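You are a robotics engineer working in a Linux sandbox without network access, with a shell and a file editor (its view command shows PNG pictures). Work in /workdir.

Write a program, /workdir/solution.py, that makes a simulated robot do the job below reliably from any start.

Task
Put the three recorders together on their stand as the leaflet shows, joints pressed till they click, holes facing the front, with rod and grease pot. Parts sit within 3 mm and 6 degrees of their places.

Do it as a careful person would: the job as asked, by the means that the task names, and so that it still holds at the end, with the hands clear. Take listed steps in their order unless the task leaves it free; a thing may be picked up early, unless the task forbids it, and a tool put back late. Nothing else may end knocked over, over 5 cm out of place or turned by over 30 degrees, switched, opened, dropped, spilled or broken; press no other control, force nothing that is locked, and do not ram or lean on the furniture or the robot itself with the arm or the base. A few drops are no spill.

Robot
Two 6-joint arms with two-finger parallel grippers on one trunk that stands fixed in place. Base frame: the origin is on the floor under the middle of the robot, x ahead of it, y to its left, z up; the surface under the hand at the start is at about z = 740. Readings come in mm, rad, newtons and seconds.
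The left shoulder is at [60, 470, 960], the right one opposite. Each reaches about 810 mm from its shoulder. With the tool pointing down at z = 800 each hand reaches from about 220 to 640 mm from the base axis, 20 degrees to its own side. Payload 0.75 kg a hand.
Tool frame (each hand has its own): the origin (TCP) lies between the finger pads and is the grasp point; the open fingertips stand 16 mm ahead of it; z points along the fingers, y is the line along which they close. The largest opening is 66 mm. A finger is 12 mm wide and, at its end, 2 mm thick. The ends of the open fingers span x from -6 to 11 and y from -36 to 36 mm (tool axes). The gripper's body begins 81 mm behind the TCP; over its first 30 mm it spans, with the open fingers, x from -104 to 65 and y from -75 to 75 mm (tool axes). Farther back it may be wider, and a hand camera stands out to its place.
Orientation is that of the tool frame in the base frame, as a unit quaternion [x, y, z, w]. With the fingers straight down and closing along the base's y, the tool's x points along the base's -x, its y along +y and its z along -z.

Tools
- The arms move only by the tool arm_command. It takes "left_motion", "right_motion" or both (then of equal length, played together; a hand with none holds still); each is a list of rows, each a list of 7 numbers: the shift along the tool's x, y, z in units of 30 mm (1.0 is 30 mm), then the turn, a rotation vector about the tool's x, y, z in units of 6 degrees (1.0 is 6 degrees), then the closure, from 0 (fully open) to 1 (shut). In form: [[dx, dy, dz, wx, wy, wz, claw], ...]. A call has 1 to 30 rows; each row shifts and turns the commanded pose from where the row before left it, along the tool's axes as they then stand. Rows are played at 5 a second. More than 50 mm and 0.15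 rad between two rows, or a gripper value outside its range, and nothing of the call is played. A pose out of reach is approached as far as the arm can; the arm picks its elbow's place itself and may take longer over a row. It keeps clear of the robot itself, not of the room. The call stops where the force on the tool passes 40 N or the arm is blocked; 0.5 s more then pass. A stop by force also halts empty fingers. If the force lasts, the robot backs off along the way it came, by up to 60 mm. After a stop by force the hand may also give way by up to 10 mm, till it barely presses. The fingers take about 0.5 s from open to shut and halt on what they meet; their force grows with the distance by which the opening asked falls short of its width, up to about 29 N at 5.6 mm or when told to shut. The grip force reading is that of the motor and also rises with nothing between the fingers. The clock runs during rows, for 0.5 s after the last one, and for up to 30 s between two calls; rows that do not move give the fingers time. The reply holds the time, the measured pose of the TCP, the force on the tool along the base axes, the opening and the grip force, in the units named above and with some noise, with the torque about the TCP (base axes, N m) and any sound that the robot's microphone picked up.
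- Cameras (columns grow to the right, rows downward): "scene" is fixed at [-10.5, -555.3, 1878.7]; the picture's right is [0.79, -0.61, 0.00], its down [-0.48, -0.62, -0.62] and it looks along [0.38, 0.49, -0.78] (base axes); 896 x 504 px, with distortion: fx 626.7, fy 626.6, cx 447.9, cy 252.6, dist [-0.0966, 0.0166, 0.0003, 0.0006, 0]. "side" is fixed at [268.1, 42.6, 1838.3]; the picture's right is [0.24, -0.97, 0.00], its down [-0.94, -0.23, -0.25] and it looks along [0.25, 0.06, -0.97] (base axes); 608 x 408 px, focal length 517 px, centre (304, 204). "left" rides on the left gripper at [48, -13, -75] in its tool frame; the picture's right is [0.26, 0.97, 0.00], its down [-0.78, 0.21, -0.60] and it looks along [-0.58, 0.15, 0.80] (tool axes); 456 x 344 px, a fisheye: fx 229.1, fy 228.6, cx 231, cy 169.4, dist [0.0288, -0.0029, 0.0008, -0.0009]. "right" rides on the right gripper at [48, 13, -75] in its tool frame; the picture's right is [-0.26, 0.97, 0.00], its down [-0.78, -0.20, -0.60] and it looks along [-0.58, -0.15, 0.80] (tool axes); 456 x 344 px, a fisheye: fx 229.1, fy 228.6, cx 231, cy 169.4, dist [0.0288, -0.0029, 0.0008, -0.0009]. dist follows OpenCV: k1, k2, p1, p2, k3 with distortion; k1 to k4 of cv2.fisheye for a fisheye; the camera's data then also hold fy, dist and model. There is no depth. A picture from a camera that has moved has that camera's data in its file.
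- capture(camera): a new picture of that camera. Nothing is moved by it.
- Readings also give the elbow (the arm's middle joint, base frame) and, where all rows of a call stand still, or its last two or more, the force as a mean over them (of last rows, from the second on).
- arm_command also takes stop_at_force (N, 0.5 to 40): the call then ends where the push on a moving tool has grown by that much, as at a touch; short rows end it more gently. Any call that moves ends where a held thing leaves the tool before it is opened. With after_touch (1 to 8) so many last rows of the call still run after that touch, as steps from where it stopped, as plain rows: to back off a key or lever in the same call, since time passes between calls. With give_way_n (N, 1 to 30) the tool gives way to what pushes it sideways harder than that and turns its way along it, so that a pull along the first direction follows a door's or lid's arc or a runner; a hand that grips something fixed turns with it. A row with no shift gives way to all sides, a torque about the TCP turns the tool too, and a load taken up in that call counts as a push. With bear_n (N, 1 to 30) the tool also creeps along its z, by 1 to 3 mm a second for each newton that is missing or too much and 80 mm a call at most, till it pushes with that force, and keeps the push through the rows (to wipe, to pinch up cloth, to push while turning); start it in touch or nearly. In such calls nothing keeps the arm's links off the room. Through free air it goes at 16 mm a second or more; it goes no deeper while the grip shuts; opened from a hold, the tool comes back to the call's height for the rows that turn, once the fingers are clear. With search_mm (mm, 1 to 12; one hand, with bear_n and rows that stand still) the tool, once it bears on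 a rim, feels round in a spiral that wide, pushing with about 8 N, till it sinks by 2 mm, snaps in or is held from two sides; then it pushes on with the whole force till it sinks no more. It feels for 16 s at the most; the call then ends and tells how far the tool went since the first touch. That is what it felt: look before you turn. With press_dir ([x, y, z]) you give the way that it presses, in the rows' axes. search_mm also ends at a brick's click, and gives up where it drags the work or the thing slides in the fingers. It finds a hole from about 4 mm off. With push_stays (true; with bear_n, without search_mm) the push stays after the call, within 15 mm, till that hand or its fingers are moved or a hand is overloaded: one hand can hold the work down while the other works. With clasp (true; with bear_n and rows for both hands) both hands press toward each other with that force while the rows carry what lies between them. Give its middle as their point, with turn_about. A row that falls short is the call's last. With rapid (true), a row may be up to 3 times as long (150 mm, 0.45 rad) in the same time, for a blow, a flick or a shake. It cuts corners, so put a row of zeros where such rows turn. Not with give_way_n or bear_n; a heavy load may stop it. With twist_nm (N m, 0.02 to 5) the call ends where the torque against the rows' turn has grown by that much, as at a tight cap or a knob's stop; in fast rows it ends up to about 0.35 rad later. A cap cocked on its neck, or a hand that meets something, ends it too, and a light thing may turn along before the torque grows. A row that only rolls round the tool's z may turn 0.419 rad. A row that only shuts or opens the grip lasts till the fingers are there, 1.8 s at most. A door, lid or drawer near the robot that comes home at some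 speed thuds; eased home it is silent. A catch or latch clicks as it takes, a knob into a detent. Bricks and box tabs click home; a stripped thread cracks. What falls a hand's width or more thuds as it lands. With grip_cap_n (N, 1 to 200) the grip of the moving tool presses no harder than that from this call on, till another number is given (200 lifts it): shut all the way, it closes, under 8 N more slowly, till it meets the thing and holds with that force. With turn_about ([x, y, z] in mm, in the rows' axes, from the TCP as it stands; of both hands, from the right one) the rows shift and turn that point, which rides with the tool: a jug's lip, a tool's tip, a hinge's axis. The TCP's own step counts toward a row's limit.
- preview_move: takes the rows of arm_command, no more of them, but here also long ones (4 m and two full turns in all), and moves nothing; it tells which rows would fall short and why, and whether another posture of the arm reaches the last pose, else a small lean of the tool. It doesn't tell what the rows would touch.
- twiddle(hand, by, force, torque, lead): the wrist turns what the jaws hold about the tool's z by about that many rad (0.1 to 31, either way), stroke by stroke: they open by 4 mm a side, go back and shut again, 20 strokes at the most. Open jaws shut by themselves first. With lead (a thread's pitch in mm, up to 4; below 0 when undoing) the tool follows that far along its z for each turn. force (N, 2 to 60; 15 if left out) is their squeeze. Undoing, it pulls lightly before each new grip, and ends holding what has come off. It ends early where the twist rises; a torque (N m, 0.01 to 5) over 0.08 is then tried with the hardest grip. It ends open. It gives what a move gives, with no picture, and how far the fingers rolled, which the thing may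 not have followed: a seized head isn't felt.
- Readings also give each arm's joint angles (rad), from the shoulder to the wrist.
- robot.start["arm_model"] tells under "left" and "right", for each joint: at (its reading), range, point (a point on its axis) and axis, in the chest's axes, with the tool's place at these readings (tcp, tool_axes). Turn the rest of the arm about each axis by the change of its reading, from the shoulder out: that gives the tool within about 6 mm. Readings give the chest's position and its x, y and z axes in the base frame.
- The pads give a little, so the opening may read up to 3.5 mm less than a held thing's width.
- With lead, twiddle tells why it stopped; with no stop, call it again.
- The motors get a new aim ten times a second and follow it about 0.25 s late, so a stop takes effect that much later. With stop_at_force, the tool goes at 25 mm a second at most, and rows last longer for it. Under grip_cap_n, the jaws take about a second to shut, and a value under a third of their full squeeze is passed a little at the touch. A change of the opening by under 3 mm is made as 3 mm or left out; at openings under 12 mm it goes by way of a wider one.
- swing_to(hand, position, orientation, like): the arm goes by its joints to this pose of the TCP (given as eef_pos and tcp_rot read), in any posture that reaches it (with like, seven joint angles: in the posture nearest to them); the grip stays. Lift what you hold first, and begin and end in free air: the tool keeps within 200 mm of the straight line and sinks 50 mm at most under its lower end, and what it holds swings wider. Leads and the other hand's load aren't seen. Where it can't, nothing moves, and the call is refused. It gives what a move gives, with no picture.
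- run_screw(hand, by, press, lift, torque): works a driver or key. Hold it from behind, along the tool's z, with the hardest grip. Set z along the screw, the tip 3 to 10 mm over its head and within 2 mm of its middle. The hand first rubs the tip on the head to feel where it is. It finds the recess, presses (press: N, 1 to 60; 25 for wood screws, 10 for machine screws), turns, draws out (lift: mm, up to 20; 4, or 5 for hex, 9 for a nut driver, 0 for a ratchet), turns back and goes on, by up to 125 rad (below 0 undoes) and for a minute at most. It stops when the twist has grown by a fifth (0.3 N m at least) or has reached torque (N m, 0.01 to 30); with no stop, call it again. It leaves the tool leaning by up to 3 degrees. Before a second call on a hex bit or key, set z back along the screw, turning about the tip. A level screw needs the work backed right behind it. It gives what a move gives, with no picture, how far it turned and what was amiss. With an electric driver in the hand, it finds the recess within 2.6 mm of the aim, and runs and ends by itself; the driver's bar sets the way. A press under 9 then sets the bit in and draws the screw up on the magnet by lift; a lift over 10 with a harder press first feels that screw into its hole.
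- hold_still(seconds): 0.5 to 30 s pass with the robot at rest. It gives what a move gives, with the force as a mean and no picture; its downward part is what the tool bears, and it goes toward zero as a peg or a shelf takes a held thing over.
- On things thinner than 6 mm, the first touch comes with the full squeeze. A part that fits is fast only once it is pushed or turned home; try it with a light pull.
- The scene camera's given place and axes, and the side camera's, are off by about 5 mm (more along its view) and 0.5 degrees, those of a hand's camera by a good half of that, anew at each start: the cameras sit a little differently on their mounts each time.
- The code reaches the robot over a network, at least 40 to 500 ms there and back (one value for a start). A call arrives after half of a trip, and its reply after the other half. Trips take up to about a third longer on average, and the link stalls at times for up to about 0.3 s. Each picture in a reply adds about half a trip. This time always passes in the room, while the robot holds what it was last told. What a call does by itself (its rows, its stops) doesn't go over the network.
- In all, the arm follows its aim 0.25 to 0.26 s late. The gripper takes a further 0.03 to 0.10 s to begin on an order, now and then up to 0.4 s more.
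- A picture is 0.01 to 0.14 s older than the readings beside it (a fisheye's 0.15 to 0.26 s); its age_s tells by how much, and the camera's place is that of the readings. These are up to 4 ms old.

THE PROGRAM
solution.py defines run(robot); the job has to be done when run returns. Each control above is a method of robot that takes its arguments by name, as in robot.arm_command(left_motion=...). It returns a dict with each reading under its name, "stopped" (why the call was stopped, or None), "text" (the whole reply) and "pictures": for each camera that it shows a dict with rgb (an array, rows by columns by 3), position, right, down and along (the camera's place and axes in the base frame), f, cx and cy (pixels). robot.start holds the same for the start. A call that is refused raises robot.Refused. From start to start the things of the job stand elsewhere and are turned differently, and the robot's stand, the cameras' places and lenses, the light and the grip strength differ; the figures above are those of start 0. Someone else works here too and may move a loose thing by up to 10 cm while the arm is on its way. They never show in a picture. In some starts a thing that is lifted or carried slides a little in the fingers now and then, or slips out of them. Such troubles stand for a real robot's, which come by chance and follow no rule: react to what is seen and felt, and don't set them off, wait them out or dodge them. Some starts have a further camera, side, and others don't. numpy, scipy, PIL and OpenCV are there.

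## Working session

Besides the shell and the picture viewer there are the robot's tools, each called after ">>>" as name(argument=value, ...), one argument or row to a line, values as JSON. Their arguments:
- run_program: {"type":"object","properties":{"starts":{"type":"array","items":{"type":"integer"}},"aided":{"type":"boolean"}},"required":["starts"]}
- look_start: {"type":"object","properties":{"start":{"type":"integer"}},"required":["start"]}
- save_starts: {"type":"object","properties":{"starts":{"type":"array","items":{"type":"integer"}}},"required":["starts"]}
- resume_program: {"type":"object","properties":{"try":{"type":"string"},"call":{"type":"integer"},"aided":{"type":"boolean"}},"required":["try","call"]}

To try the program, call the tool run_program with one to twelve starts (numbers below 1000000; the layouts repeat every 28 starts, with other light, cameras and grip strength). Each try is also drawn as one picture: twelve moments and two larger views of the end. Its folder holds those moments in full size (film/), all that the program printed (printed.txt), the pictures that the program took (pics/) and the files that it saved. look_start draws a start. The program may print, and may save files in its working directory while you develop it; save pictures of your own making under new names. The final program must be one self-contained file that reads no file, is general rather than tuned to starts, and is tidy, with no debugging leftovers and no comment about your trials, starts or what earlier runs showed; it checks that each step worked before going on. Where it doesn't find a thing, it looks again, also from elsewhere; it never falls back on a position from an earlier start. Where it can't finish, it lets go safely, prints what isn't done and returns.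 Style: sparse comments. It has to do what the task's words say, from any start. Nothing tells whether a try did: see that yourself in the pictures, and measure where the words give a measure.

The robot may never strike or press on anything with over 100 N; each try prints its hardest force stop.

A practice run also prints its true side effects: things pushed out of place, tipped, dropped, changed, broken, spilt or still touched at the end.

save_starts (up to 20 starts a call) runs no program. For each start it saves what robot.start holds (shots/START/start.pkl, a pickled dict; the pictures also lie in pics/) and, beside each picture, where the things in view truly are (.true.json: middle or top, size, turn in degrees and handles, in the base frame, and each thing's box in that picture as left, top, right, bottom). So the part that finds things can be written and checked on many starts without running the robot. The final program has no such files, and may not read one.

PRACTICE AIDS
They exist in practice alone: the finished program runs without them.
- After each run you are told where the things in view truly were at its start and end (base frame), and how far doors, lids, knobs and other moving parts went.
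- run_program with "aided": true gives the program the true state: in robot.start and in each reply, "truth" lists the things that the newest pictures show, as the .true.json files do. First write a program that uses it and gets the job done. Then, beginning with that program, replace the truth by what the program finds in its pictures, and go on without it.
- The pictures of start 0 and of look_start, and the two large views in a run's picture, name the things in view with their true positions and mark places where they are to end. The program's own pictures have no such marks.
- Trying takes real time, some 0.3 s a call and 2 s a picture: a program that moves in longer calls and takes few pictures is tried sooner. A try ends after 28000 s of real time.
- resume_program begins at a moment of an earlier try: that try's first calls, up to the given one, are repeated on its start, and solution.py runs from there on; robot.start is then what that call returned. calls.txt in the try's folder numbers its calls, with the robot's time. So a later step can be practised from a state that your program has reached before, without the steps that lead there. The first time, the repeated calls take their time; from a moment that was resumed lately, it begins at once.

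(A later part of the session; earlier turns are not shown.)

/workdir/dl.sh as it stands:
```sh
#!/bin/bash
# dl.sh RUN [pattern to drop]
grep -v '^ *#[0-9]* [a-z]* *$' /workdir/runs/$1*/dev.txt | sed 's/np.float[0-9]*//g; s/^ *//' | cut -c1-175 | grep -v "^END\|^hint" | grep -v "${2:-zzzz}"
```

```bash
cd /workdir; cat src/j_watch.py
```

```text
from i_plan import *

# ---------------------------------------------------------------- looking

BOARDS = ("leaflet", "long rest", "short rest", "stand")
LYING = pose(spin(0, -np.pi / 2))
ANY_ROLL = np.full(len(ROLLS), 1 / len(ROLLS))
SPOTS = ((480, 500), (480, -300), (480, 100), (380, 330), (380, -130), (620, 480), (620, -280), (400, 650), (400, -470), (650, 100))


def reading_distance(thing):
    return 125 if thing.kind == "head" else 125 * SCALES[thing.colour][0] + 25


def mark_points(thing, roll):
    """Six points round each of a joint's marks, if it is turned by roll."""
    heights = np.array([z for z, _, _ in marks(thing.colour, thing.kind)])
    radii = thing.solids[0].radius(heights)
    return np.concatenate([np.outer(radii, heading(roll + a - np.pi / 2)) + np.outer(heights + dz, EZ)
                           for a in (-0.4, 0, 0.4) for dz in (-4, 4)])


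class Watch(Driver):
    """Finds the things and keeps track of them."""

    def __init__(self, robot):
        super().__init__(robot)
        self.things, self.arms = self.world.things, self.world.arms
        self.stand = self.things["stand"]
        self.fixed = sorted(set(self.world.cameras) - set(HANDS))
        self.view = None

    def other(self, arm):
        return next(a for a in self.arms.values() if a is not arm)

    def free_arms(self):
        return [arm for arm in self.arms.values() if arm.load is None]

    def missing(self):
        return [t for t in sorted(self.things.values(), key=lambda t: -t.reach) if t.local is None]

    def park(self, arm):
        side = np.sign(arm.chain.base[1, 3])
        goal = arm.nominal.inverse(tool_pose((190, side * 250, 1090), -EZ, -heading(-side * 0.9)))[0]
        if np.abs(arm.q - goal).max() > 0.15:
            self.travel(arm, goal)

    def go(self, arm, goal):
        """Travel, after getting the other arm out of the way if need be."""
        other, path = self.other(arm), None
        if other.load is None:
            direct = np.linspace(arm.q, goal, 12)
            if (Room(self.world, arm).clear(direct) < np.minimum(30, Room(self.world, arm, alone=True).clear(direct)))[1:].any():
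                self.park(other)
            path = Room(self.world, arm).route(arm.q, goal, self.rng)
            if path is None:
                self.park(other)
        self.travel(arm, goal, path)

    def candidates(self, survey, area):
        """Likely poses of a thing on the table, each with its score and doubt."""
        thing, found = survey.thing, []
        yaws = np.arange(-120, -59, 10) if thing.name == "leaflet" else np.arange(0, 360, 15)
        ways = [(np.eye(4), yaws if thing.name in BOARDS else [0], spread((6, 6, 0.05), (0.02, 0.02, 3)))] if thing.stands else []
        if thing.fallen:
            ways += [(shift(0, -thing.length / 2, z) @ LYING, yaws, spread((6, 6, 2), (8, 0.1, 5))) for z in (0.9 * thing.radius, CRADLE_Z)]
        for resting, yaws, doubt in ways:
            A = adjoint(inv(resting))
            for score, (x, y, yaw) in survey.search(resting, np.array(yaws) * DEG, area):
                T = flat(x, y, TABLE_Z, yaw) @ resting
                raised = np.r_[unit(apply(inv(T), survey.eye) - thing.centre), 0, 0, 0] * 12 * thing.fallen
                found.append((score, T, A @ np.diag(doubt ** 2) @ A.T + np.outer(raised, raised)))
        found.sort(key=lambda f: -f[0])
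        return [f for f in found[:3] if f[0] > max(0.15, found[0][0] - 0.15)]

    def locate(self, view, thing, area=None):
        """Search a picture for a thing on the table, and put it there if its edges bear that out."""
        world, survey = self.world, Survey(self.world, view, thing)
        area = area or (((720, 960), (-150, 450)) if thing.name == "leaflet" else ((270, 800), (-540, 740)))
        found = self.candidates(survey, area)
        if found and thing.local is None:
            thing.last = found[0][1][:3, 3]
        if view.camera in self.fixed and thing.name not in BOARDS and not thing.known:
            trace("hint", view.camera, thing.name, [(round(f[0], 2), f[1][:2, 3]) for f in found])
            return False
        if thing is self.stand:
            found = [(score, T @ turn(2, a), doubt) for score, T, doubt in found[:2] for a in (0, np.pi)]
        before = thing.parent, thing.local, world.P.copy()
        rating, least = (survey.rating(thing.pose), np.prod(world.rehearse(view, thing))) if thing.known else (-1, 0)
        best = None
        for score, T, doubt in found:
            world.put(thing, None, T, doubt)
            count, share = world.rehearse(view, thing)
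            trace("locate", view.camera, thing.name, "%.2f" % score, T[:2, 3], "%.0f" % (yaw_of(T) / DEG), count, "%.2f" % share, "was %.2f %.0f" % (rating, least))
            enough = 0.7 if thing.name == "leaflet" else 0.9
            if score > rating + 0.15 and score + share > enough and share >= 0.35 and count >= 12 and count * share > least:
                best, least = (T, doubt), count * share
        thing.parent, thing.local, world.P = before
        if best is None:
            return False
        world.put(thing, None, *best)
        world.fit(view, {t for t in world.placed() if t.within(thing)})
        thing.doubted = False
        if thing.colour in SCALES:
            thing.belief = ANY_ROLL
        return True

    def face_round(self, view):
        """The stand's board looks the same from both ends: let its pegs decide."""
        borne = []
        for _ in range(2):
            self.stand.local = self.stand.local @ turn(2, np.pi)
            borne.append(self.world.rehearse(view, self.stand))
        if np.prod(borne[0]) > np.prod(borne[1]) + 6 and borne[0][1] > 0.5:
            trace("FLIP", borne)
            self.world.put(self.stand, None, self.stand.local @ turn(2, np.pi), spread((4, 4, 0.05), (0.02, 0.02, 2)))
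            self.world.fit(view, {self.stand})

    def look(self, camera):
        """Take a picture and learn from it. Returns the things whose edges it bore out."""
        self.view = view = self.capture(camera)
        report = self.world.fit(view)
        for thing, (count, share) in list(report.items()):
            if share >= 0.35 and count >= 25:
                thing.doubted = False
            elif count < 25 or not thing.known:
                continue
            elif thing.parent in self.arms.values():
                before = self.world.P.copy()
                self.unsettle(thing, 5)
                report.update(self.world.fit(view, {thing}, 0.55))
                if report[thing][1] < 0.55:
                    self.world.P = before
            elif thing is self.stand or thing.name != "leaflet" and not thing.within(self.stand):
                self.recheck(view, thing)
        seen = {thing for thing, (count, share) in report.items() if share >= 0.35 and count >= 12 and thing.known}
        for thing in seen:
            if camera in HANDS and thing.colour in SCALES:
                self.read_marks(view, thing)
        return seen

    def recheck(self, view, thing):
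        """A loose thing's edges weren't found: see whether it has been moved."""
        rating = Survey(self.world, view, thing).rating(thing.pose)
        trace("recheck", thing.name, round(rating, 2))
        x, y, _ = thing.middle
        if thing.parent is None and rating < 0.35:
            thing.doubted |= rating < 0.1
            self.locate(view, thing, ((x - 125, x + 125), (y - 125, y + 125)))
        elif rating < -0.3 and not thing.parent.doubted:
            thing.doubted = True

    def unsettle(self, thing, by, roll=2.0):
        """Allow for a held thing having slid in the fingers."""
        A = adjoint(inv(thing.local))
        self.world.loosen(thing, A @ np.diag((by * spread((1.0, 0.2, 1.0), (0.4, 1.2, 0.4))) ** 2) @ A.T)
        self.world.loosen(thing, spread(0, (0, 0, roll * by)))

    def read_marks(self, view, thing):
        """Learn from a joint's holes which way it faces. thing.belief holds the odds until they are first found."""
        camera = self.world.cameras[view.camera]
        likeness, pixels = match_marks(view, camera.pose, self.world.scene(view.camera), thing)
        evidence = np.clip(25 * (likeness - 0.5), -3 * np.minimum(pixels / 180, 1) ** 2, 12) * np.minimum(pixels / 100, 1)
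        if thing.belief is None and thing.within(self.stand) and evidence[np.abs(ROLLS) < 25 * DEG].max() < -0.5:
            thing.misses += 1
            trace("MISS", thing.name, thing.misses)
            if thing.misses > 1:
                thing.belief = ANY_ROLL
        if thing.belief is None:
            width = np.sqrt(self.world.doubt(thing, camera, thing.pose)[5, 5]) + 1.5 * DEG
            odds = np.exp(evidence) * (np.exp(-0.5 * (ROLLS / width) ** 2) + 0.03 * np.exp(-np.abs(ROLLS) / (6 * DEG)))
        else:
            odds = thing.belief = thing.belief * np.exp(evidence) / (thing.belief @ np.exp(evidence))
        around = (odds.argmax() + np.arange(-3, 4)) % len(ROLLS)
        k = around[likeness[around].argmax()]
        beside = [k - 1, k, (k + 1) % len(ROLLS)]
        a, b, c = likeness[beside]
        if thing.name == getattr(self, "focus", None):
            trace("marks", thing.name, "px %.0f/%.0f at %.0f like %.2f odds %.2f" % (pixels[k], pixels.max(), ROLLS[k] / DEG, b, odds[around].sum() / odds.sum()))
        if evidence[k] < 3 or odds[around].sum() < 0.95 * odds.sum() or pixels[beside].min() < 0.5 * pixels[k] or b < max(a, c):
            return
        roll = ROLLS[k] + (a - c) / (a - 2 * b + c - 1e-9) * DEG
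        if thing.belief is not None:
            self.world.reframe(thing, roll)
            self.world.loosen(thing, spread(0, (0, 0, 10)))
            thing.belief, roll = None, 0.0
        thing.misses = 0
        x, y, _ = apply(inv(thing.pose), camera.pose[:3, 3])
        askance = (np.arctan2(x, -y) / (20 * DEG)) ** 2 + (10 * max(0.9 - b, 0)) ** 2 if thing.kind == "head" else 0
        self.world.learn_roll(thing, camera, roll, np.sqrt(0.5 + 225 / pixels[k] + askance) * DEG)

    def face(self, thing):
        """Look closely at the side of an upright joint where its holes most likely are. False if no such view is to be had."""
        belief = np.abs(ROLLS) < DEG if thing.belief is None else thing.belief
        near, views = reading_distance(thing), []
        for arm in self.free_arms():
            point = apply(thing.pose, EZ * self.rng.choice([z for z, _, _ in marks(thing.colour, thing.kind)[-3:]]))
            cost, q, C = viewpoints(self.world, arm, point, (0.75 * near, 1.5 * near), (0, 48), 12, self.rng, 3000, above=(-15, 28))
            x, y, z = apply(inv(thing.pose), C[:, :3, 3] - point + thing.pose[:3, 3]).T
            side, distance = np.arctan2(x, -y), np.linalg.norm((x, y, z), axis=0)
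            covered = belief / (1 + (wrap(ROLLS - side[:, None]) / ((28 if thing.kind == "head" else 36) * DEG)) ** 4)
            sharp = np.minimum(near / distance, 1.15) ** 2 * np.hypot(x, y) / distance / (1 + 0.03 * cost + 0.03 * np.abs(q - arm.q).max(1))
            for k in np.argsort(-covered.sum(1) * sharp)[:25]:
                roll = side[k] + covered[k] @ wrap(ROLLS - side[k]) / covered[k].sum()
                shown = in_sight(self.world, arm, q[k], apply(thing.pose, mark_points(thing, roll)), 5).reshape(6, -1).all(0).mean()
                views.append((covered[k].sum() * sharp[k] * np.sqrt(shown), arm, q[k], distance[k], side[k] / DEG, np.arcsin(z[k] / distance[k]) / DEG))
        gain, arm, q, *info = max(views, key=lambda v: v[0], default=(0, None, None))
        trace("face", thing.name, "%.2f" % gain, arm and arm.name, np.round(info))
        if gain < (0.07 if thing.belief is not None else 0.35 if thing.parent in self.arms.values() else 0.12):
            return False
        self.go(arm, q)
        self.focus = thing.name
        self.look(arm.name)
        self.focus = None
        return True

    def show(self, thing):
        """Hold a joint up to the other hand's camera, in free air, to see which way it faces."""
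        holder, n = thing.parent, 500
        arm, held = self.other(holder), inv(thing.local)
        scene = [(solids, inv(thing.pose) @ T) for solids, T in holder.scene()[:3]] + [(thing.solids, np.eye(4))]
        for _ in range(4):
            points = mark_points(thing, 0)
            side, rise, around, distance = self.rng.uniform((-0.8, -0.8, -np.pi, 0.8), (0.8, 0.8, np.pi, 1.4), (n, 4)).T
            facing = spin(2, side - np.pi / 2) @ spin(1, -np.pi / 2 - rise) @ spin(2, around)
            eyes = points[:, 2].mean() * EZ - facing[:, :, 2] * distance[:, None] * reading_distance(thing)
            G = pose(facing, eyes) @ turn(0, -12 * DEG) @ inv(self.world.cameras[arm.name].local)
            gain = (clearance(G, hand_balls(OPENING), scene, floor=False) > 15) * np.cos(side) * np.cos(rise) / distance ** 2
            for k in np.flatnonzero(gain):
                gain[k] *= (cast(scene, eyes[k], unit(points - eyes[k]))[0] > np.linalg.norm(points - eyes[k], axis=1) - 5).reshape(6, -1).all(0).mean()
            for k in np.argsort(-gain)[:8]:
                q = meeting(self.world, thing, {holder.name: held, arm.name: G[k]}, self.rng)[1] if gain[k] else None
                if q:
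                    trace("show", thing.name, "%.2f" % gain[k], np.round([side[k] / DEG, rise[k] / DEG]))
                    self.go(holder, q[holder.name][0])
                    self.go(arm, q[arm.name][0])
                    self.unsettle(thing, 0.7)
                    self.look(holder.name)
                    self.focus = thing.name
                    self.look(arm.name)
                    self.focus = None
                    break
            if self.gauge(thing, 1.4 * DEG) and self.roll_doubt(thing) < 1.7 * DEG:
                break
        return thing.belief is None

    def roll_doubt(self, thing):
        return np.inf if thing.belief is not None else np.sqrt(self.world.doubt(thing, self.stand, thing.pose)[5, 5])

    def gauge(self, thing, within):
        """Look until it is known which way a joint faces; failing that, take the likeliest way. Returns whether it is known."""
        for k in range(7):
            if not thing.known or self.roll_doubt(thing) < within or k >= 3 and thing.belief is None or not self.face(thing):
                break
        if thing.known and thing.belief is not None:
            k = np.argmax(1 / (1 + (wrap(ROLLS - ROLLS[:, None]) / (40 * DEG)) ** 2) @ thing.belief)
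            self.world.reframe(thing, ROLLS[k])
            thing.belief = np.roll(thing.belief, len(ROLLS) // 2 - k)
        return thing.known and thing.belief is None

    def scan(self, camera, things):
        self.look(camera)
        for thing in things:
            if thing.local is None:
                self.locate(self.view, thing)

    def overlook(self, point):
        """Bring a hand's camera high over a point of the table. Returns that hand."""
        for arm in sorted(self.arms.values(), key=lambda a: np.linalg.norm(a.chain.base[:3, 3] - point) + 1e3 * (a.load is not None)):
            cost, q, _ = viewpoints(self.world, arm, np.r_[point[:2], TABLE_Z], (250, 380), (45, 88), FAR - 1, self.rng, 600, above=(14, 22))
            if len(q):
                self.go(arm, q[np.argmin(cost + 0.4 * np.abs(q - arm.q).max(1) + self.rng.uniform(0, 1, len(q)))])
                return arm
        return None

    def find(self, things):
        """Look for things until all are found: where a picture last hinted at them, and all over the table."""
        for k, spot in enumerate(SPOTS * 2):
            lost = [t for t in things if t.local is None]
            if not lost:
                return
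            if k % len(SPOTS) == 0 and any(t.last is None or k for t in lost):
                for camera in self.fixed:
                    self.scan(camera, lost)
            for thing in lost:
                if thing.local is None and thing.last is not None:
                    hint, thing.last = thing.last, None
                    arm = self.overlook(hint)
                    if arm:
                        self.scan(arm.name, lost)
            arm = any(t.local is None for t in lost) and self.overlook(np.r_[spot, TABLE_Z])
            if arm:
                self.scan(arm.name, lost)
        lost = [t.name for t in things if t.local is None]
        if lost:
            raise Trouble("not found: " + ", ".join(lost))

    def review(self):
        """Make sure of every thing that is missing or that a picture has cast doubt on."""
        for thing in sorted(self.world.placed(), key=lambda t: -t.reach):
            for _ in range(2):
                arm = thing.doubted and thing.known and self.overlook(thing.middle)
                if arm:
                    self.look(arm.name)
            if thing.doubted and thing.known:
                trace("LOST", thing.name)
                thing.last, thing.fallen = thing.middle, thing.name not in BOARDS
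                thing.parent, thing.local, thing.doubted = None, None, False
        self.find(self.missing())

    def calibrate(self, arm, boards, distances, elevations):
        """Look at the boards from the postures that tell most about the arm's errors."""
        world, camera = self.world, self.world.cameras[arm.name]
        for thing in boards:
            cost, q, C = viewpoints(world, arm, thing.middle, distances, elevations, FAR - 1, self.rng, 400)
            gain = []
            for posture, eye in zip(q, C):
                J = np.zeros((6, world.n))
                J[:, arm.at.start:arm.at.start + 12] = np.c_[arm.chain.jacobian(posture, np.zeros(3)), adjoint(arm.chain.base)]
                J[:, camera.at] = adjoint(eye)
                A = adjoint(pose(p=-thing.middle)) @ (J - thing.jacobian(world.n)) / spread(0.5, 0.15)[:, None]
                gain.append(np.linalg.slogdet(np.eye(6) + A @ world.P @ A.T)[1])
            if gain:
                self.go(arm, q[np.argmax(gain - cost - 0.4 * np.abs(q - arm.q).max(1))])
                self.look(arm.name)
                if thing is self.stand:
                    self.face_round(self.view)

    def survey(self):
        for arm in self.arms.values():
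            self.park(arm)
        for camera in self.fixed:
            self.scan(camera, self.missing())
        self.find([self.things[name] for name in BOARDS])
        rests = {arm: self.things["short rest" if hand == "left" else "long rest"] for hand, arm in self.arms.items()}
        for arm, rest in rests.items():
            self.calibrate(arm, [rest, self.stand], (270, 330), (55, 88))
        self.review()
        for arm, rest in rests.items():
            self.calibrate(arm, [rest, self.stand, self.stand], (180, 260), (35, 88))
```

```bash
cd /workdir; ./dl.sh 020_start4 "^creep\|^doubt\|^marks\|^locate" | awk '/checkpoint rod/{f=1} f' | head -120
```

```text
== checkpoint rod call 802 clock 1368.5 cpu 114 [stand [16.4 -4.2 -0.1] tilt 0.1/0 yaw 12.8/14.0] [rod [ 1.2 -1.8  0.1] tilt 1.5/2 yaw 22.8/16.0]
ways l inf l 31.6 l inf r inf r inf r inf
took black head left h 45 tilt -15 off 4.4 gap 28.9 of 19.7
!! the fingers missed the black head
ways l inf l 31.6 l inf r inf r inf r inf
took black head left h 45 tilt 0 off 0.6 gap 16.2 of 19.7
#831 left black head:156/0.9 [black head [ 3.2 -2.2 -0.8] tilt 90.0/90 yaw -73.6/-71.0]
regrasp black head direct inf over inf
#835 left black head:157/0.7 [black head [-1.4  2.   0.4] tilt 17.3/17 yaw -179.7/-178.0]
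#840 right cream middle:46/0.3 black head:58/0.9 [black head [-1.8  1.6  0.5] tilt 17.6/17 yaw -179.4/-178.0]
#843 right cream middle:43/0.2 black head:73/0.9 [black head [-1.9  1.3  0.2] tilt 17.7/17 yaw -179.5/-178.0]
took black head right h 73 tilt 0 off 1.4 gap 18.3 of 22.8
#853 left black head:71/0.8 [black head [-2.   0.4  0.2] tilt 17.7/18 yaw 179.5/-178.0]
#854 right cream middle:42/0.3 black head:82/0.7 [black head [-1.9  1.   0.1] tilt 17.5/17 yaw 179.6/-178.0]
regrasp black head direct inf over inf
!! no place to put down the black head
regrasp black head direct inf over inf
!! no place to put down the black head
regrasp black head direct inf over inf
!! no place to put down the black head
regrasp black head direct inf over inf
!! no place to put down the black head
regrasp black head direct inf over inf
!! no place to put down the black head
regrasp black head direct inf over inf
!! no place to put down the black head
regrasp black head direct inf over inf
!! no place to put down the black head
regrasp black head direct inf over inf
!! no place to put down the black head
regrasp black head direct inf over inf
!! no place to put down the black head
regrasp black head direct inf over inf
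!! no place to put down the black head
!! gave up on the black head
!! no place to put down the black head
!! Not in place: black head, cream head, brown head
```

```bash
cd /workdir; cat src/d_parts.py src/g_room.py src/h_motion.py
```

```text
from c_solid import *

# ---------------------------------------------------------------- the things of the job

# Each recorder is the brown one scaled: (across, along).
SCALES = {"brown": (1.0, 1.0), "cream": (0.76, 0.689), "black": (0.635, 0.521)}
TRIM = {"brown": "cream", "cream": "brown", "black": "cream"}
STAND_TOP = 24.0
PEGS = {"brown": (-88.5, 6.7, 86.0), "cream": (-16.0, 4.7, 66.0), "black": (46.3, 3.8, 55.0)}
RING, SOCKET = (98.5, -24.0), (102.5, 28.2)
LOW_TENON, TOP_TENON = 16.8, 20.8


def foot_shape(colour):
    k, n = SCALES[colour]
    top, trim = 104.5 * n, TRIM[colour]
    rows = [(0, 8 * k, trim), (0, 21 * k, trim), (8.7 * k, 21 * k, trim), (8.7 * k, 19.8 * k, colour)]
    profile = ((28, 13), (55, 11.8), (61, 13.2), (66.5, 12.3), (78, 16.9), (93, 17.8), (104.5, 15.4))
    rows += [(z * n, r * k, colour) for z, r in profile]
    return [Lathe(rows + [(top, 10.7 * k, "dark"), (top - LOW_TENON * k, 10.7 * k, "dark"), (top - LOW_TENON * k, 0, "dark")])]


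def middle_shape(colour):
    k, n = SCALES[colour]
    a, b = LOW_TENON * k, LOW_TENON * k + 190 * n
    top = b + TOP_TENON * k
    return [Lathe([(0, 0, "dark"), (0, 7 * k, "cork"), (0, 10.1 * k, "cork"), (a, 10.1 * k, colour), (a, 12.4 * k, colour),
                   (b, 14.6 * k, colour), (b, 11.9 * k, "cork"), (top, 11.9 * k, "cork"), (top, 8 * k, "dark"), (top, 0, "dark")])]


def head_shape(colour):
    k, n = SCALES[colour]

    def band(z, below, above):
        a, b, trim = z * n - 2 * k, z * n + 2 * k, TRIM[colour]
        return [(a, below * k, trim), (a, 16.6 * k, trim), (b, 16.6 * k, trim), (b, above * k, colour)]

    def wood(*profile):
        return [(z * n, r * k, colour) for z, r in profile]

    socket = [(TOP_TENON * k, 0, "dark"), (TOP_TENON * k, 12.8 * k, "dark"), (0, 12.8 * k, colour)]
    return [Lathe(socket + wood((0, 16), (9.8, 19), (27.8, 18.1)) + band(44.3, 14.3, 15.1) + band(126.4, 15.7, 15.1)
                  + wood((141.3, 18.1)) + [(z * n, r * k, "beak") for z, r in ((151, 16.4), (178, 9), (178, 0))])]


def marks(colour, kind):
    """What a joint shows on its front (its -y side): (height, half height, half angle of a window or None for a hole)."""
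    k, n = SCALES[colour]
    if kind == "head":
        return [(100.5 * n, 12.4 * n, 26 * DEG)]
    if kind == "foot":
        return [(83.7 * n, 2.5 * k, None)]
    holes = ((0.265, 2.2), (0.407, 2.5), (0.586, 2.3), (0.733, 2.8), (0.874, 2.1))
    return [(LOW_TENON * k + 190 * n * s, r * k, None) for s, r in holes]


def rod_shape():
    return [Lathe([(0, 0, "oak"), (0, 2.6, "oak"), (171.6, 2.6, "red"), (171.6, 4.6, "red"), (174.6, 6.6, "red"),
                   (221.6, 6.6, "red"), (224.6, 4.6, "red"), (224.6, 0, "red")])]


def pot_shape():
    return [Lathe([(0, 0, "pot"), (0, 14.4, "pot"), (13.2, 14.4, "lid"), (13.2, 14.9, "lid"), (20.6, 14.9, "lid"), (20.6, 0, "lid")])]


def stand_shape():
    h = STAND_TOP
    pegs = [Lathe([(h, 0, "peg"), (h, r, "peg"), (top - 5, r, "peg"), (top, 0.57 * r, "peg"), (top, 0, "peg")], (x, 0, 0))
            for x, r, top in PEGS.values()]
    ring = Lathe([(h, 15.5, "brass"), (h, 20.2, "brass"), (30, 20.2, "brass"), (30, 15.5, "brass"), (h, 15.5, "brass")], (*RING, 0))
    socket = Lathe([(h, 0, "brown"), (h, 8.2, "brown"), (61, 8.2, "brass"), (62, 8.2, "brass"), (62, 3.7, "dark"),
                    (h + 1, 3.7, "dark"), (h + 1, 0, "dark")], (*SOCKET, 0))
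    return [board(125, 55, h, 4, "stand"), *pegs, ring, socket]


def leaflet_shape():
    sheet = Hull([(x, y, z) for x in (-210, 210) for y, z in ((-96, 1), (-93, 0), (54, 264), (57, 262))], "paper")
    return [sheet, box((-210, 210), (-94, 96), (0, 1.5), "paper")]


# What lies on the rests: its place across and along, the radius of its cradles and where they stand.
RESTS = {
    "long rest": ((106.5, 110), {"black middle": (-78.5, -3, 9, (-40, 36)), "brown middle": (-23.5, -3, 14, (-74, 71)),
                                 "cream middle": (31.5, -3, 11, (-52, 47)), "rod": (86, -3, 5, (-84, 88))}),
    "short rest": ((97.5, 65), {"brown head": (-67.5, 0, 16, (-30, 28)), "black head": (2.5, 0, 10, (-15, 15)),
                                "cream head": (67.5, 0, 12, (-19, 19))}),
}
CRADLE_Z = 31.8


def rest_shape(name):
    (a, b), things = RESTS[name]
    cradles = [box((x - r - 3.5, x + r + 3.5), (y - 4, y + 4), (8, CRADLE_Z - 0.5 * r), "felt")
               for x, _, r, ys in things.values() for y in ys]
    return [board(a, b, 8.5, 2.5, "oak"), *cradles]


def shapes():
    found = {"stand": stand_shape(), "leaflet": leaflet_shape(), "pot": pot_shape(), "rod": rod_shape()}
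    found.update({name: rest_shape(name) for name in RESTS})
    for colour in SCALES:
        found.update({colour + " foot": foot_shape(colour), colour + " middle": middle_shape(colour),
                      colour + " head": head_shape(colour)})
    return found


# ---------------------------------------------------------------- the robot's own shape

def finger_shape(side):
    blade = [(x, y, 16.5) for x in (-2.5, 11) for y in (-0.7, 3.5)]
    blade += [(-27, 6, -58), (-26, 30, -58), (21, 3.5, -38), (20, 25, -34), (20, 6, -84), (22, 31, -84), (-26, 6, -84), (-26, 31, -84)]
    bump = [(19.5 + 13 * np.cos(a), y, -50 + 13 * np.sin(a)) for a in np.arange(8) * np.pi / 4 for y in (3.5, 28)]
    return [Hull(np.array(corners) * (1, side, 1), "robot") for corners in (blade, bump)]


def tube(radius, start, end):
    return Lathe([(start, 0, "robot"), (start, radius, "robot"), (end, radius, "robot"), (end, 0, "robot")])


FINGERS = {side: finger_shape(side) for side in (1, -1)}
PALM = [box((-32, 32), (-76, 76), (-113, -80), "robot"), box((-32, 32), (-34, 34), (-225, -113), "robot"),
        box((-116, -32), (-28, 28), (-155, -92), "robot"), box((32, 66), (-28, 28), (-108, -76), "robot")]
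UPPER_ARM, FOREARM = [tube(65, -60, 330)], [tube(45, -40, 330)]
PLATFORM = [box((-400, 235), (-700, 700), (500, 840), "robot")]
TURRET = [tube(110, -150, 20)]

# Balls (x, y, z, radius) that fill a finger, from its tip back, and the rest of the hand.
FINGER_BALLS = np.array([(x, 1 + 16 * t, 15 - 73 * t, 1.2 + 9 * t) for t in (0, 0.1, 0.22, 0.38, 0.58, 0.82)
                         for x in (-18 * t, 9 + 8 * t)] + [(19.5, 16, -50, 14), (-12, 19, -70, 14), (10, 19, -70, 14)])
PALM_BALLS = np.array([(x, y, -97, 18) for x in (-12, 12) for y in range(-60, 61, 24)]
                      + [(50, -13, -84, 17), (50, 13, -84, 17), (-90, 0, -122, 29), (-55, 0, -125, 24),
                         (0, 0, -135, 36), (0, 0, -168, 36), (0, 0, -200, 42)], float)
FOREARM_BALLS = np.array([(0, 0, z, 38) for z in range(50, 300, 45)] + [(0, 0, 0, 55)], float)
from f_find import *

# ---------------------------------------------------------------- clearance and paths

FAR = 40.0
WRIST_BEND = 0.16
UNSEEN = [box(*TABLE, (TABLE_Z, TABLE_Z + 90), "other")]
REACHES = np.array([600, 600, 500, 200, 220, 120.0])


def finger_balls(gap):
    return np.concatenate([(FINGER_BALLS + (0, gap / 2, 0, 0)) * (1, side, 1, 1) for side in (1, -1)])


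def hand_balls(gap):
    return np.r_[finger_balls(gap), PALM_BALLS]


def load_balls(thing, held):
    """Balls that fill a turned thing which sits at held in the tool."""
    r = thing.radius
    z = np.linspace(0.6 * r, thing.length - 0.6 * r, int(thing.length / 12) + 1)
    return np.c_[apply(held, np.outer(z, EZ)), np.full(len(z), r)]


def clearance(T, balls, scene, floor=True):
    """Least distance (up to FAR) from the balls, placed at each pose of T, to the scene and the table."""
    points, radii = apply(T, balls[:, :3]), balls[:, 3]
    least = np.minimum(points[..., 2] - radii - TABLE_Z if floor else FAR, np.full(points.shape[:-1], FAR))
    for solids, S in scene:
        local = apply(inv(S), points)
        corners = np.concatenate([s.corners for s in solids])
        outside = np.maximum(corners.min(0) - local, local - corners.max(0)).max(-1)
        near = np.nonzero(outside - radii < least)
        if len(near[0]):
            least[near] = np.minimum(least[near], np.min([s.distance(local[near]) for s in solids], 0) - radii[near[-1]])
    return least.min(-1)


class Room:
    """What one arm has to keep clear of."""

    def __init__(self, world, arm, gap=None, skip=(), alone=False, held=None):
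        self.chain = arm.chain
        other, = [a for a in world.arms.values() if a is not arm]
        self.scene = [(t.solids, t.pose) for t in world.placed()
                      if t not in skip and not t.within(arm) and not (alone and t.within(other))]
        self.scene += [(PLATFORM, np.eye(4))] + [(TURRET, a.chain.base) for a in (arm, other)]
        if not alone:
            self.scene += other.scene()
        if not all(t.known for t in world.things.values()):
            self.scene.append((UNSEEN, np.eye(4)))
        self.balls = hand_balls(arm.gap if gap is None else gap)
        if held is None and arm.load is not None and arm.load not in skip:
            held = (arm.load, arm.load.local)
        if held:
            self.balls = np.r_[self.balls, load_balls(*held)]

    def clear(self, q):
        """Clearance for each posture; -1 where the arm can't take it."""
        found = np.full(q.shape[:-1], -1.0)
        ok = (self.chain.slack(q) > 0.04) & (q[..., 2] > 0.25) & (q[..., 2] < 2.85)
        if ok.any():
            upper, fore, wrist, tool = self.chain.links(q[ok])
            own = clearance(inv(wrist) @ tool, PALM_BALLS[:-3], [([tube(24, -300, -45)], np.eye(4))], floor=False)
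            least = np.minimum(clearance(tool, self.balls, self.scene), clearance(fore, FOREARM_BALLS, self.scene))
            found[ok] = np.where(own > 0, least, -1)
        return found

    def passable(self, a, b, ends, margin):
        """Whether the straight way between two postures is clear. Near the ends (posture, clearance) less will do."""
        q = np.linspace(a, b, int(np.abs(b - a) @ REACHES / 22) + 2)
        if min(abs(a[4]), abs(b[4])) < min(WRIST_BEND, *(abs(end[4]) for end, _ in ends)):
            return False
        if a[4] * b[4] < 0 and abs(b[4] - a[4]) < 0.4 * np.abs(b - a).max():
            return False
        need = np.min([np.minimum(margin, has - 2 + 0.004 * margin * (np.abs(q - end) @ REACHES)) for end, has in ends], 0)
        return all((self.clear(q[k]) >= need[k]).all() for k in (slice(-1, None, -5), slice(None)))

    def ways_out(self, q, ends, margin):
        """A tree of postures that take the hand up, back or sideways from q."""
        tree, T = [(q, None)], self.chain.forward(q)
        for way in (EZ, -T[:3, 2], unit(EZ - T[:3, 2]), T[:3, 0], -T[:3, 0]):
            node = tree[0]
            for far in (25, 55, 95, 150):
                step = self.chain.nearest(moved(T, way * far), node[0])
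                if not (np.abs(step - node[0]).max() < 0.6 and self.passable(node[0], step, ends, margin)):
                    break
                node = (step, node)
            if node is not tree[0]:
                tree.append(node)
        return tree

    def route(self, start, goal, rng, margin=22.0):
        """Postures that lead from start to goal (two trees grown till they meet, then short cuts), or None."""
        ends = [(q, self.clear(q[None])[0]) for q in (start, goal)]
        if self.passable(start, goal, ends, margin):
            return [start, goal]
        trees = [self.ways_out(q, ends, margin) for q in (start, goal)]
        tries = [node[0] for tree in trees for node in tree[1:]]
        low, high = self.chain.limits.T
        for k in range(300):
            a, b = (tree[rng.integers(len(tree))][0] for tree in trees)
            centre = a + (b - a) * rng.beta(0.7, 0.7) - rng.random() * np.array((0, 0.4, 0.25, 0, 0, 0))
            q = np.clip(centre + rng.normal(size=6) * (0.3, 0.3, 0.3, 0.6, 0.6, 0.6) * rng.uniform(0.2, 0.9 + k / 200), low + 0.1, high - 0.1)
            q = tries.pop() if tries else q
            if self.clear(q[None])[0] < margin:
                continue
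            links = []
            for tree in trees:
                near = sorted(tree, key=lambda node: np.abs(node[0] - q) @ REACHES)[:3]
                links.append(next((node for node in near if self.passable(node[0], q, ends, margin)), None))
                if links[-1] is not None:
                    tree.append((q, links[-1]))
            if all(link is not None for link in links):
                halves = [[], []]
                for half, node in zip(halves, (trees[0][-1], trees[1][-1][1])):
                    while node is not None:
                        half.append(node[0])
                        node = node[1]
                return self.shorten(halves[0][::-1] + halves[1], ends, margin)
        return self.route(start, goal, rng, 12.0) if margin > 12 else None

    def shorten(self, path, ends, margin):
        k = 1
        while k < len(path) - 1:
            if self.passable(path[k - 1], path[k + 1], ends, margin):
                del path[k]
                continue
            for share in (0.5, 0.3):
                q = path[k] + share * ((path[k - 1] + path[k + 1]) / 2 - path[k])
                if all(self.passable(q, path[k + side], ends, margin) for side in (-1, 1)):
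                    path[k] = q
            k += 1
        return path
from g_room import *

# ---------------------------------------------------------------- moving the arms

OPENING = 66.0
SAG = np.array([0, 0.12, 0.12, 0.5, 0.5, 0.5]) * DEG
FRICTION = np.array([0.12, 0.2, 0.1, 0.1, 0.1, 0.1]) * DEG
GIVE = np.array([0.3, 0.2, 0.22, 0.7, 0.7, 0.7]) * DEG


def trace(*words):
    with open("dev.txt", "a") as f:
        print("   ", *words, file=f)


class Trouble(Exception):
    """A step did not work."""


def straight(A, B, step=4.0):
    """Poses along the straight way from A to B."""
    D = gap_between(A, B)
    n = int(max(np.linalg.norm(D[:3]), 150 * np.linalg.norm(D[3:])) / step) + 1
    return np.array([A @ twist(D * k / n) for k in range(n + 1)])


def unloaded(arm, q):
    """The aim that holds the arm's own weight at q."""
    return q - SAG * arm.nominal.weight(q)


def friction(arm, q):
    """How far a joint's aim has to lead before the joint turns."""
    return FRICTION + 0.08 * DEG * np.abs(arm.nominal.weight(q))


class Driver:
    """Sends rows that allow for the arms' sag and friction, and keeps the world up to date."""

    def __init__(self, robot):
        self.robot = robot
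        self.world = World(robot.start)
        self.rng = np.random.default_rng(0)
        self.reply, self.heard = robot.start, []

    def call(self, name, **arguments):
        try:
            self.reply = getattr(self.robot, name)(**arguments)
        except self.robot.Refused as refusal:
            raise Trouble(f"{name} was refused: {refusal}")
        self.world.note(self.reply)
        if self.reply.get("heard"):
            self.heard.append(self.reply["heard"])
            trace("heard", self.reply["heard"])
        if "out of reach" in self.reply["text"]:
            trace("SHORT", [l for l in self.reply["text"].split("\n") if "out of reach" in l])
        if self.reply.get("stopped"):
            trace("STOPPED", self.reply["stopped"])
        return self.reply

    def check_grip(self, arm):
        thing = arm.load
        if thing is not None and arm.closure == 1 and arm.gap < 0.4 * arm.span:
            self.world.hand_on(thing, None)
            arm.load, thing.last, thing.local, thing.fallen = None, thing.middle, None, True
            raise Trouble(f"the {thing.name} slipped out of the {arm.name} hand")

    def capture(self, camera):
        return self.world.view(camera, self.robot.capture(camera=camera)["pictures"][camera])

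    def conclude(self, arm, aim):
        """Take stock after a move. Returns why it was stopped, if it was."""
        stopped = self.reply["stopped"] or ("out of reach" if "out of reach" in self.reply["text"] else None)
        arm.lean = (arm.q if stopped else aim) - unloaded(arm, arm.q)
        for each in self.world.arms.values():
            self.check_grip(each)
        return stopped

    def send(self, arm, aims, **options):
        """One call that takes the motors' aim through aims."""
        poses = arm.nominal.forward(np.array([unloaded(arm, arm.q) + arm.lean, *aims]))
        rows = []
        for A, B in zip(poses, poses[1:]):
            step = gap_between(A, B)
            n = int(max(np.linalg.norm(step[:3]) / 49, np.linalg.norm(step[3:]) / 0.147)) + 1
            way = [A @ twist(step * k / n) for k in range(n + 1)]
            rows += [[*(gap_between(a, b) / spread(30, 6)), arm.closure] for a, b in zip(way, way[1:])]
        self.call("arm_command", **{arm.name + "_motion": rows}, **options)
        return self.conclude(arm, aims[-1])

    def play(self, arm, postures, swing=False):
        """Move through free air, leaning on each joint's friction in the direction that it turns."""
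        before, lean, aims = arm.q, arm.lean, []
        for a, b in zip([before, *postures], postures):
            limit = friction(arm, b)
            lean = np.clip(lean + limit * (b - a) / (0.06 * DEG), -limit, limit)
            aims.append(unloaded(arm, b) + lean)
        if swing:
            T, like = arm.nominal.forward(aims[-1]), np.insert(aims[-1], 2, 0)
            self.call("swing_to", hand=arm.name, position=list(T[:3, 3]), orientation=list(Rotation.from_matrix(T[:3, :3]).as_quat()), like=list(like))
            stopped = self.conclude(arm, aims[-1])
        else:
            stopped = self.send(arm, aims)
        slid = ((arm.q - before) * lean > 0.2 * DEG * limit) & (not stopped)
        arm.lean = np.where(slid, lean, np.clip(arm.lean, -limit, limit))
        if len(postures) > 8 or swing:
            trace("END", "swing" if swing else "rows", arm.name, "%.1f" % np.linalg.norm((arm.nominal.forward(postures[-1]) - arm.read)[:3, 3]), *np.round((arm.q - postures[-1]) / DEG, 2), *np.round(arm.nominal.weight(arm.q) - arm.nominal.weight(before), 2))
        return stopped

    def bear(self, arm, T, more):
        """In contact: steer towards the pose T and push down by so many newtons more."""
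        torque = arm.chain.jacobian(arm.q, arm.pose[:3, 3])[2] * more / 1000
        aim = unloaded(arm, arm.q) + arm.lean
        step = self.postures(arm, T[None])[1] - arm.q - GIVE * torque
        return self.send(arm, [aim + step / 2] + [aim + step] * 3)

    def relax(self, arm):
        aim = unloaded(arm, arm.q)
        self.send(arm, [aim + arm.lean * share for share in np.linspace(1, 0, int(np.abs(arm.lean).max() / DEG) + 3)[1:]])

    def follow(self, arm, path, pace=1.0):
        """Run along a chain of postures. Rows can't pass a straight wrist: that stretch is swung by the joints."""
        path = np.concatenate([np.linspace(a, b, int(np.abs(b - a).max() / 0.03) + 2)[1:] for a, b in zip(path, path[1:])])
        bent = np.flatnonzero(np.abs(path[:, 4]) > WRIST_BEND - 0.03)
        cuts = [b for a, b in zip(bent, bent[1:]) if path[a, 4] * path[b, 4] < 0]
        for k, piece in enumerate(np.split(path, cuts)):
            if k < len(cuts):
                piece = piece[:np.flatnonzero(np.abs(piece[:, 4]) > WRIST_BEND - 0.03)[-1] + 1]
            stopped = k and self.play(arm, piece[:1], swing=True) or self.run_along(arm, piece, pace)
            if stopped:
                return stopped
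        return None

    def run_along(self, arm, path, pace):
        """Play close postures as rows, easing in and out. pace 1 is about 170 mm a second."""
        path = np.r_[[arm.q], path]
        poses = arm.nominal.forward(path)
        steps = np.array([gap_between(A, B) for A, B in zip(poses, poses[1:])])
        effort = np.max([np.linalg.norm(steps[:, :3], axis=1) / 34, np.linalg.norm(steps[:, 3:], axis=1) / 0.11,
                         np.abs(np.diff(path, axis=0)).max(1) / 0.2], 0)
        way = np.r_[0, np.cumsum(effort + 1e-9)] / pace
        n = int(way[-1] + 2.5)
        speed = np.minimum(np.minimum(np.arange(n) + 1, n - np.arange(n)), 2.5)
        times = np.cumsum(speed) / speed.sum() * way[-1]
        postures = np.array([np.interp(times, way, joint) for joint in path.T]).T
        for chunk in np.array_split(postures, (n - 1) // 27 + 1):
            stopped = self.play(arm, chunk)
            if stopped:
                return stopped
            if np.abs(arm.q - chunk[-1]).max() > 0.3:
                return "off the planned way"
        return None

    def postures(self, arm, poses):
        """Postures along poses, on from the present one; small errors of the model cancel."""
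        poses = poses @ inv(arm.pose) @ arm.chain.forward(arm.q)
        path = [arm.q]
        for T in poses:
            path.append(arm.chain.nearest(T, path[-1]))
        if arm.chain.slack(np.array(path)).min() < 0 or np.abs(np.diff(path, axis=0)).max() > 0.8:
            raise Trouble(f"the {arm.name} hand can't follow a straight line there")
        return path

    def glide(self, arm, T, pace=0.5):
        return self.follow(arm, self.postures(arm, straight(arm.pose, T)), pace)

    def settle(self, arm, T, point=(0, 0, 0), within=0.7, tries=4):
        """Correct until point (in the tool) is where the tool pose T puts it."""
        for k in range(tries + 1):
            off = np.linalg.norm(apply(arm.pose, point) - apply(T, point)) + 40 * np.linalg.norm(gap_between(arm.pose, T)[3:]) * 0.5
            if off < within or k == tries:
                return off
            if self.play(arm, self.postures(arm, straight(arm.pose, T, 12)[1:])[1:]):
                raise Trouble(f"the {arm.name} hand met something")

    def travel(self, arm, goal, path=None):
        """Go to a posture by a clear way."""
        for _ in range(3):
            path = path or Room(self.world, arm).route(arm.q, goal, self.rng)
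            if path is None:
                break
            stopped, path = self.follow(arm, path), None
            if not stopped:
                return
            trace("travel", arm.name, stopped)
        raise Trouble(f"no clear way for the {arm.name} arm")

    def grip(self, arm, gap, **options):
        arm.closure = float(np.clip(1 - gap / OPENING, 0, 1))
        self.call("arm_command", **{arm.name + "_motion": [[0] * 6 + [arm.closure]] * 3}, **options)
```

```bash
cd /workdir; cat feas.py; cat src/e_world.py | head -150; cat src/b_kin.py
```

```text
import sys; sys.path.insert(0,'/workdir/src')
from dev import *
import json,glob,h_motion
def layout(s):
    start=pickle.load(open(f'/workdir/shots/{s}/start.pkl','rb')); T={}
    for f in glob.glob(f'/workdir/shots/{s}/pics/*.true.json'):
        d=json.load(open(f)); T.update(truths(d if isinstance(d,list) else d.get('things')))
    class R: pass
    r=R(); r.start=start; r.Refused=Exception
    J=Job(r); seed(J.world,T)
    for n,t in J.things.items():
        if t.local is None: J.world.put(t,None,flat(350,600 if 'short' in n or n in('pot','cream foot') else -400,740,0),spread(1,1))
    return J,T
def seat_it(J,t):
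    base,place,_=J.seat(t); t.parent=base; t.local=inv(base.pose)@place
if __name__=='__main__':
  k_job.trace=lambda *a:None
  for s in map(int,sys.argv[1:]):
    J,T=layout(s); out=[]
    for n in ORDER:
        t=J.things[n]; G=J.grasps[t]=Grasps(t)
        pl=[J.placings(a,t) for a in J.arms.values()]
        pk=[berths(J.world,a,t,t.pose,G.poses,G.opening,45)[0] for a in J.arms.values()]
        out.append('%4.1f/%4.1f'%(min(p.min() for p in pk),min(p.min() for p in pl)))
        seat_it(J,t)
    st=J.stand.pose; lf=J.things['leaflet'].pose
    print('%2d %4.0f %4.0f %4.0f lf %3.0f%s|'%(s,st[0,3],st[1,3],yaw_of(st)/DEG,lf[0,3],' ' if 'leaflet' in T else '?'),' '.join(out),flush=True)
from d_parts import *

# ---------------------------------------------------------------- what the robot believes

def spread(shifts, turns):
    """Standard deviations of a pose, from mm and degrees."""
    return np.r_[np.broadcast_to(shifts, 3), np.broadcast_to(turns, 3) * DEG]


OFFSETS = np.array([1.0, 0.4, 0.4, 2.5, 2.0, 1.5]) * DEG
BASE = spread((5, 4, 2), (0.3, 0.3, 0.01))
PLAY = spread(0.35, 0.08)
MISFIT = np.diag(np.r_[spread(0.15, 0.1), 0.4] ** 2)


class Node:
    """A thing or a camera, posed in its parent (the room if there is none). Its error is six numbers of the state."""

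    size = 6

    def __init__(self, name, solids=()):
        self.name, self.solids = name, solids
        self.colour, self.kind = name.split()[0], name.split()[-1]
        self.parent, self.local, self.at = None, None, None
        if solids:
            corners = np.concatenate([s.corners for s in solids])
            self.centre = (corners.min(0) + corners.max(0)) / 2
            self.reach = np.linalg.norm(corners - self.centre, axis=1).max()
            self.length, self.radius = corners[:, 2].max(), corners[:, 0].max()
            self.stands = self.kind not in ("middle", "head", "rod")
            self.last, self.fallen, self.doubted = None, False, False
            self.belief, self.misses, self.home = None, 0, None

    @property
    def pose(self):
        return self.local if self.parent is None else self.parent.pose @ self.local

    @property
    def middle(self):
        return apply(self.pose, self.centre)

    @property
    def known(self):
        return self.local is not None and (self.parent is None or self.parent.known)

    def within(self, other):
        return self is other or self.parent is not None and self.parent.within(other)

    def relative(self, ancestor):
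        return np.eye(4) if self is ancestor else self.parent.relative(ancestor) @ self.local

    def jacobian(self, n):
        J = np.zeros((6, n)) if self.parent is None else self.parent.jacobian(n)
        J[:, self.at] = adjoint(self.pose)
        return J

    def nudge(self, x):
        self.local = self.local @ twist(x)


class Arm(Node):
    """An arm's readings, corrected by joint offsets, the place of its base and some play."""

    size = 18

    def __init__(self, start, hand):
        super().__init__(hand)
        self.chain, self.nominal = Chain(start, hand), Chain(start, hand)
        self.play, self.trim = np.zeros(6), np.eye(4)
        self.load, self.span, self.closure = None, 0.0, 0.0
        self.lean = np.zeros(6)
        self.note(start)

    def note(self, reply):
        self.q = np.array(reply[self.name + "_joint angles"])[JOINTS]
        self.gap = reply[self.name + "_finger_gap"]
        self.read = pose(Rotation.from_quat(reply[self.name + "_tcp_rot"]).as_matrix(), reply[self.name + "_eef_pos"])
        self.refresh()

    def refresh(self):
        self.local = self.chain.forward(self.q) @ inv(self.nominal.forward(self.q)) @ self.read @ self.trim @ twist(self.play)

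    def jacobian(self, n):
        J = np.zeros((6, n))
        J[:, self.at] = np.c_[self.chain.jacobian(self.q, np.zeros(3)), adjoint(self.chain.base), adjoint(self.local)]
        return J

    def nudge(self, x):
        self.chain.offset = self.chain.offset + x[:6]
        self.chain.base = self.chain.base @ twist(x[6:12])
        self.play = self.play + x[12:]
        self.refresh()

    def scene(self, q=None):
        upper, fore, _, tool = self.chain.links(self.q if q is None else q)
        tool = self.local if q is None else tool
        fingers = [(solids, tool @ shift(y=side * self.gap / 2)) for side, solids in FINGERS.items()]
        return fingers + [(PALM, tool), (FOREARM, fore), (UPPER_ARM, upper)]


class World:
    """A Kalman filter over the calibration of arms and cameras and the poses of all things."""

    def __init__(self, start):
        self.arms = {hand: Arm(start, hand) for hand in HANDS}
        self.cameras = {name: Node(name) for name in start["pictures"]}
        self.things = {name: Node(name, solids) for name, solids in shapes().items()}
        self.nodes = [*self.arms.values(), *self.cameras.values(), *self.things.values()]
        self.n = 0
        for node in self.nodes:
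            node.at = slice(self.n, self.n + node.size)
            self.n += node.size
        self.P = np.zeros((self.n, self.n))
        self.mounts = {}
        for arm in self.arms.values():
            self.P[arm.at, arm.at] = np.diag(np.r_[OFFSETS, BASE, PLAY] ** 2)
        for name, camera in self.cameras.items():
            C = picture_pose(start["pictures"][name])
            if name in HANDS:
                self.mounts[name] = inv(self.arms[name].read) @ C
                self.put(camera, self.arms[name], self.mounts[name], spread(3, 0.4))
            else:
                self.put(camera, None, C, spread((5, 5, 9), 0.5))
        for rest, (_, cradled) in RESTS.items():
            for name, (x, y, *_) in cradled.items():
                lying = pose(spin(0, -np.pi / 2), (x, y - self.things[name].length / 2, CRADLE_Z))
                self.put(self.things[name], self.things[rest], lying, spread((0.3, 0.3, 0.7), (0.2, 0.2, 1)))

    def put(self, node, parent, local, doubt):
        """Forget where node was. doubt is a covariance or standard deviations in its own axes."""
        node.parent, node.local = parent, local
        self.P[node.at] = self.P[:, node.at] = 0
        self.loosen(node, doubt)

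    def loosen(self, node, doubt):
        self.P[node.at, node.at] += np.diag(doubt ** 2) if doubt.ndim == 1 else doubt

    def hand_on(self, node, parent):
        """Give node another parent where it stands."""
        F = np.eye(self.n)
        F[node.at] = adjoint(inv(node.pose)) @ (node.jacobian(self.n) - (parent.jacobian(self.n) if parent else 0))
        self.P = F @ self.P @ F.T
        node.parent, node.local = parent, inv(parent.pose) @ node.pose if parent else node.pose

    def reframe(self, thing, roll):
        """Turn a round thing's own axes; the thing stays as it is."""
        A = adjoint(turn(2, -roll))
        thing.local = thing.local @ turn(2, roll)
        self.P[thing.at] = A @ self.P[thing.at]
        self.P[:, thing.at] = self.P[:, thing.at] @ A.T
from a_geom import *

# ---------------------------------------------------------------- kinematics

JOINTS = [0, 1, 3, 4, 5, 6]


class Chain:
    """Forward and inverse kinematics of one arm for arrays of postures, with its calibration."""

    def __init__(self, start, hand):
        model = start["arm_model"][hand]
        chest = pose(np.array(start["chest axes"], float).T, start["chest position"])
        points = apply(chest, np.array(model["point"])[JOINTS])
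        self.sign = np.array([-1, 1, 1, -1, 1, -1.0]) if hand == "left" else np.ones(6)
        self.limits = np.array(model["range"])[JOINTS]
        self.base = pose(p=points[1])
        self.offset = np.zeros(6)
        self.upper = np.linalg.norm(points[2] - points[1])
        self.fore = np.linalg.norm(points[4] - points[2])
        self.hand = np.linalg.norm(apply(chest, model["tcp"]) - points[4])
        d = points[2] - points[1]
        self.bend = np.arctan2(np.hypot(d[0], d[1]), d[2]) - model["at"][1]

    def links(self, q):
        """Poses of the upper arm, the forearm, the wrist and the tool, each with z along it."""
        a = np.moveaxis((q + self.offset) * self.sign, -1, 0)
        upper = self.base @ pose(spin(2, a[0]) @ spin(1, a[1] + self.bend))
        fore = upper @ pose(spin(1, a[2] - self.bend), EZ * self.upper)
        wrist = fore @ pose(spin(2, a[3]), EZ * self.fore)
        return upper, fore, wrist, wrist @ pose(spin(1, a[4]) @ spin(2, a[5])) @ shift(z=self.hand)

    def forward(self, q):
        return self.links(q)[3]

    def axes(self, q):
        """A point on each joint's axis, and its direction."""
        upper, fore, wrist, tool = self.links(q)
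        points = [T[:3, 3] for T in (upper, upper, fore, wrist, wrist, wrist)]
        along = [self.base[:3, 2], upper[:3, 1], fore[:3, 1], fore[:3, 2], wrist[:3, 1], tool[:3, 2]]
        return np.array(points), np.array(along) * self.sign[:, None]

    def jacobian(self, q, about):
        points, along = self.axes(q)
        return np.r_[np.cross(along, about - points).T, along.T]

    def weight(self, q):
        """Torque of the arm's own weight about each joint, in N m."""
        upper, fore, wrist, tool = self.links(q)
        masses = ((0.8, upper, (0, 0, 150), 2), (0.55, fore, (0, 0, 165), 4), (0.9, tool, (-12, 0, -115), 6))
        return sum(-0.00981 * mass * self.jacobian(q, apply(T, at))[2] * (np.arange(6) < n) for mass, T, at, n in masses)

    def inverse(self, T):
        """The two postures (elbow up, wrist bent either way) for each pose; nan where it is out of reach."""
        T = inv(self.base) @ T
        w = T[..., :3, 3] - T[..., :3, 2] * self.hand
        d = np.linalg.norm(w, axis=-1)
        d = np.where((d > 100) & (d < self.upper + self.fore - 0.01), d, np.nan)
        line = np.arctan2(np.hypot(w[..., 0], w[..., 1]), w[..., 2])
        a0 = np.arctan2(w[..., 1], w[..., 0])
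        a1 = line - np.arccos((d * d + self.upper ** 2 - self.fore ** 2) / (2 * d * self.upper)) - self.bend
        a12 = line + np.arccos((d * d + self.fore ** 2 - self.upper ** 2) / (2 * d * self.fore))
        M = spin(1, -a12) @ spin(2, -a0) @ T[..., :3, :3]
        found = [np.stack([a0, a1, a12 - a1, np.arctan2(s * M[..., 1, 2], s * M[..., 0, 2]),
                           s * np.arccos(np.clip(M[..., 2, 2], -1, 1)),
                           np.arctan2(s * M[..., 2, 1], -s * M[..., 2, 0])], -1) for s in (1, -1)]
        return np.array(found) * self.sign - self.offset

    def slack(self, q):
        """How far a posture is from the nearest end of a joint's range."""
        return np.nan_to_num(np.minimum(q - self.limits[:, 0], self.limits[:, 1] - q).min(-1), nan=-1.0)

    def nearest(self, T, q):
        a, b = self.inverse(T)
        return np.where((np.abs(a - q).sum(-1) < np.abs(b - q).sum(-1))[..., None], a, b)
```

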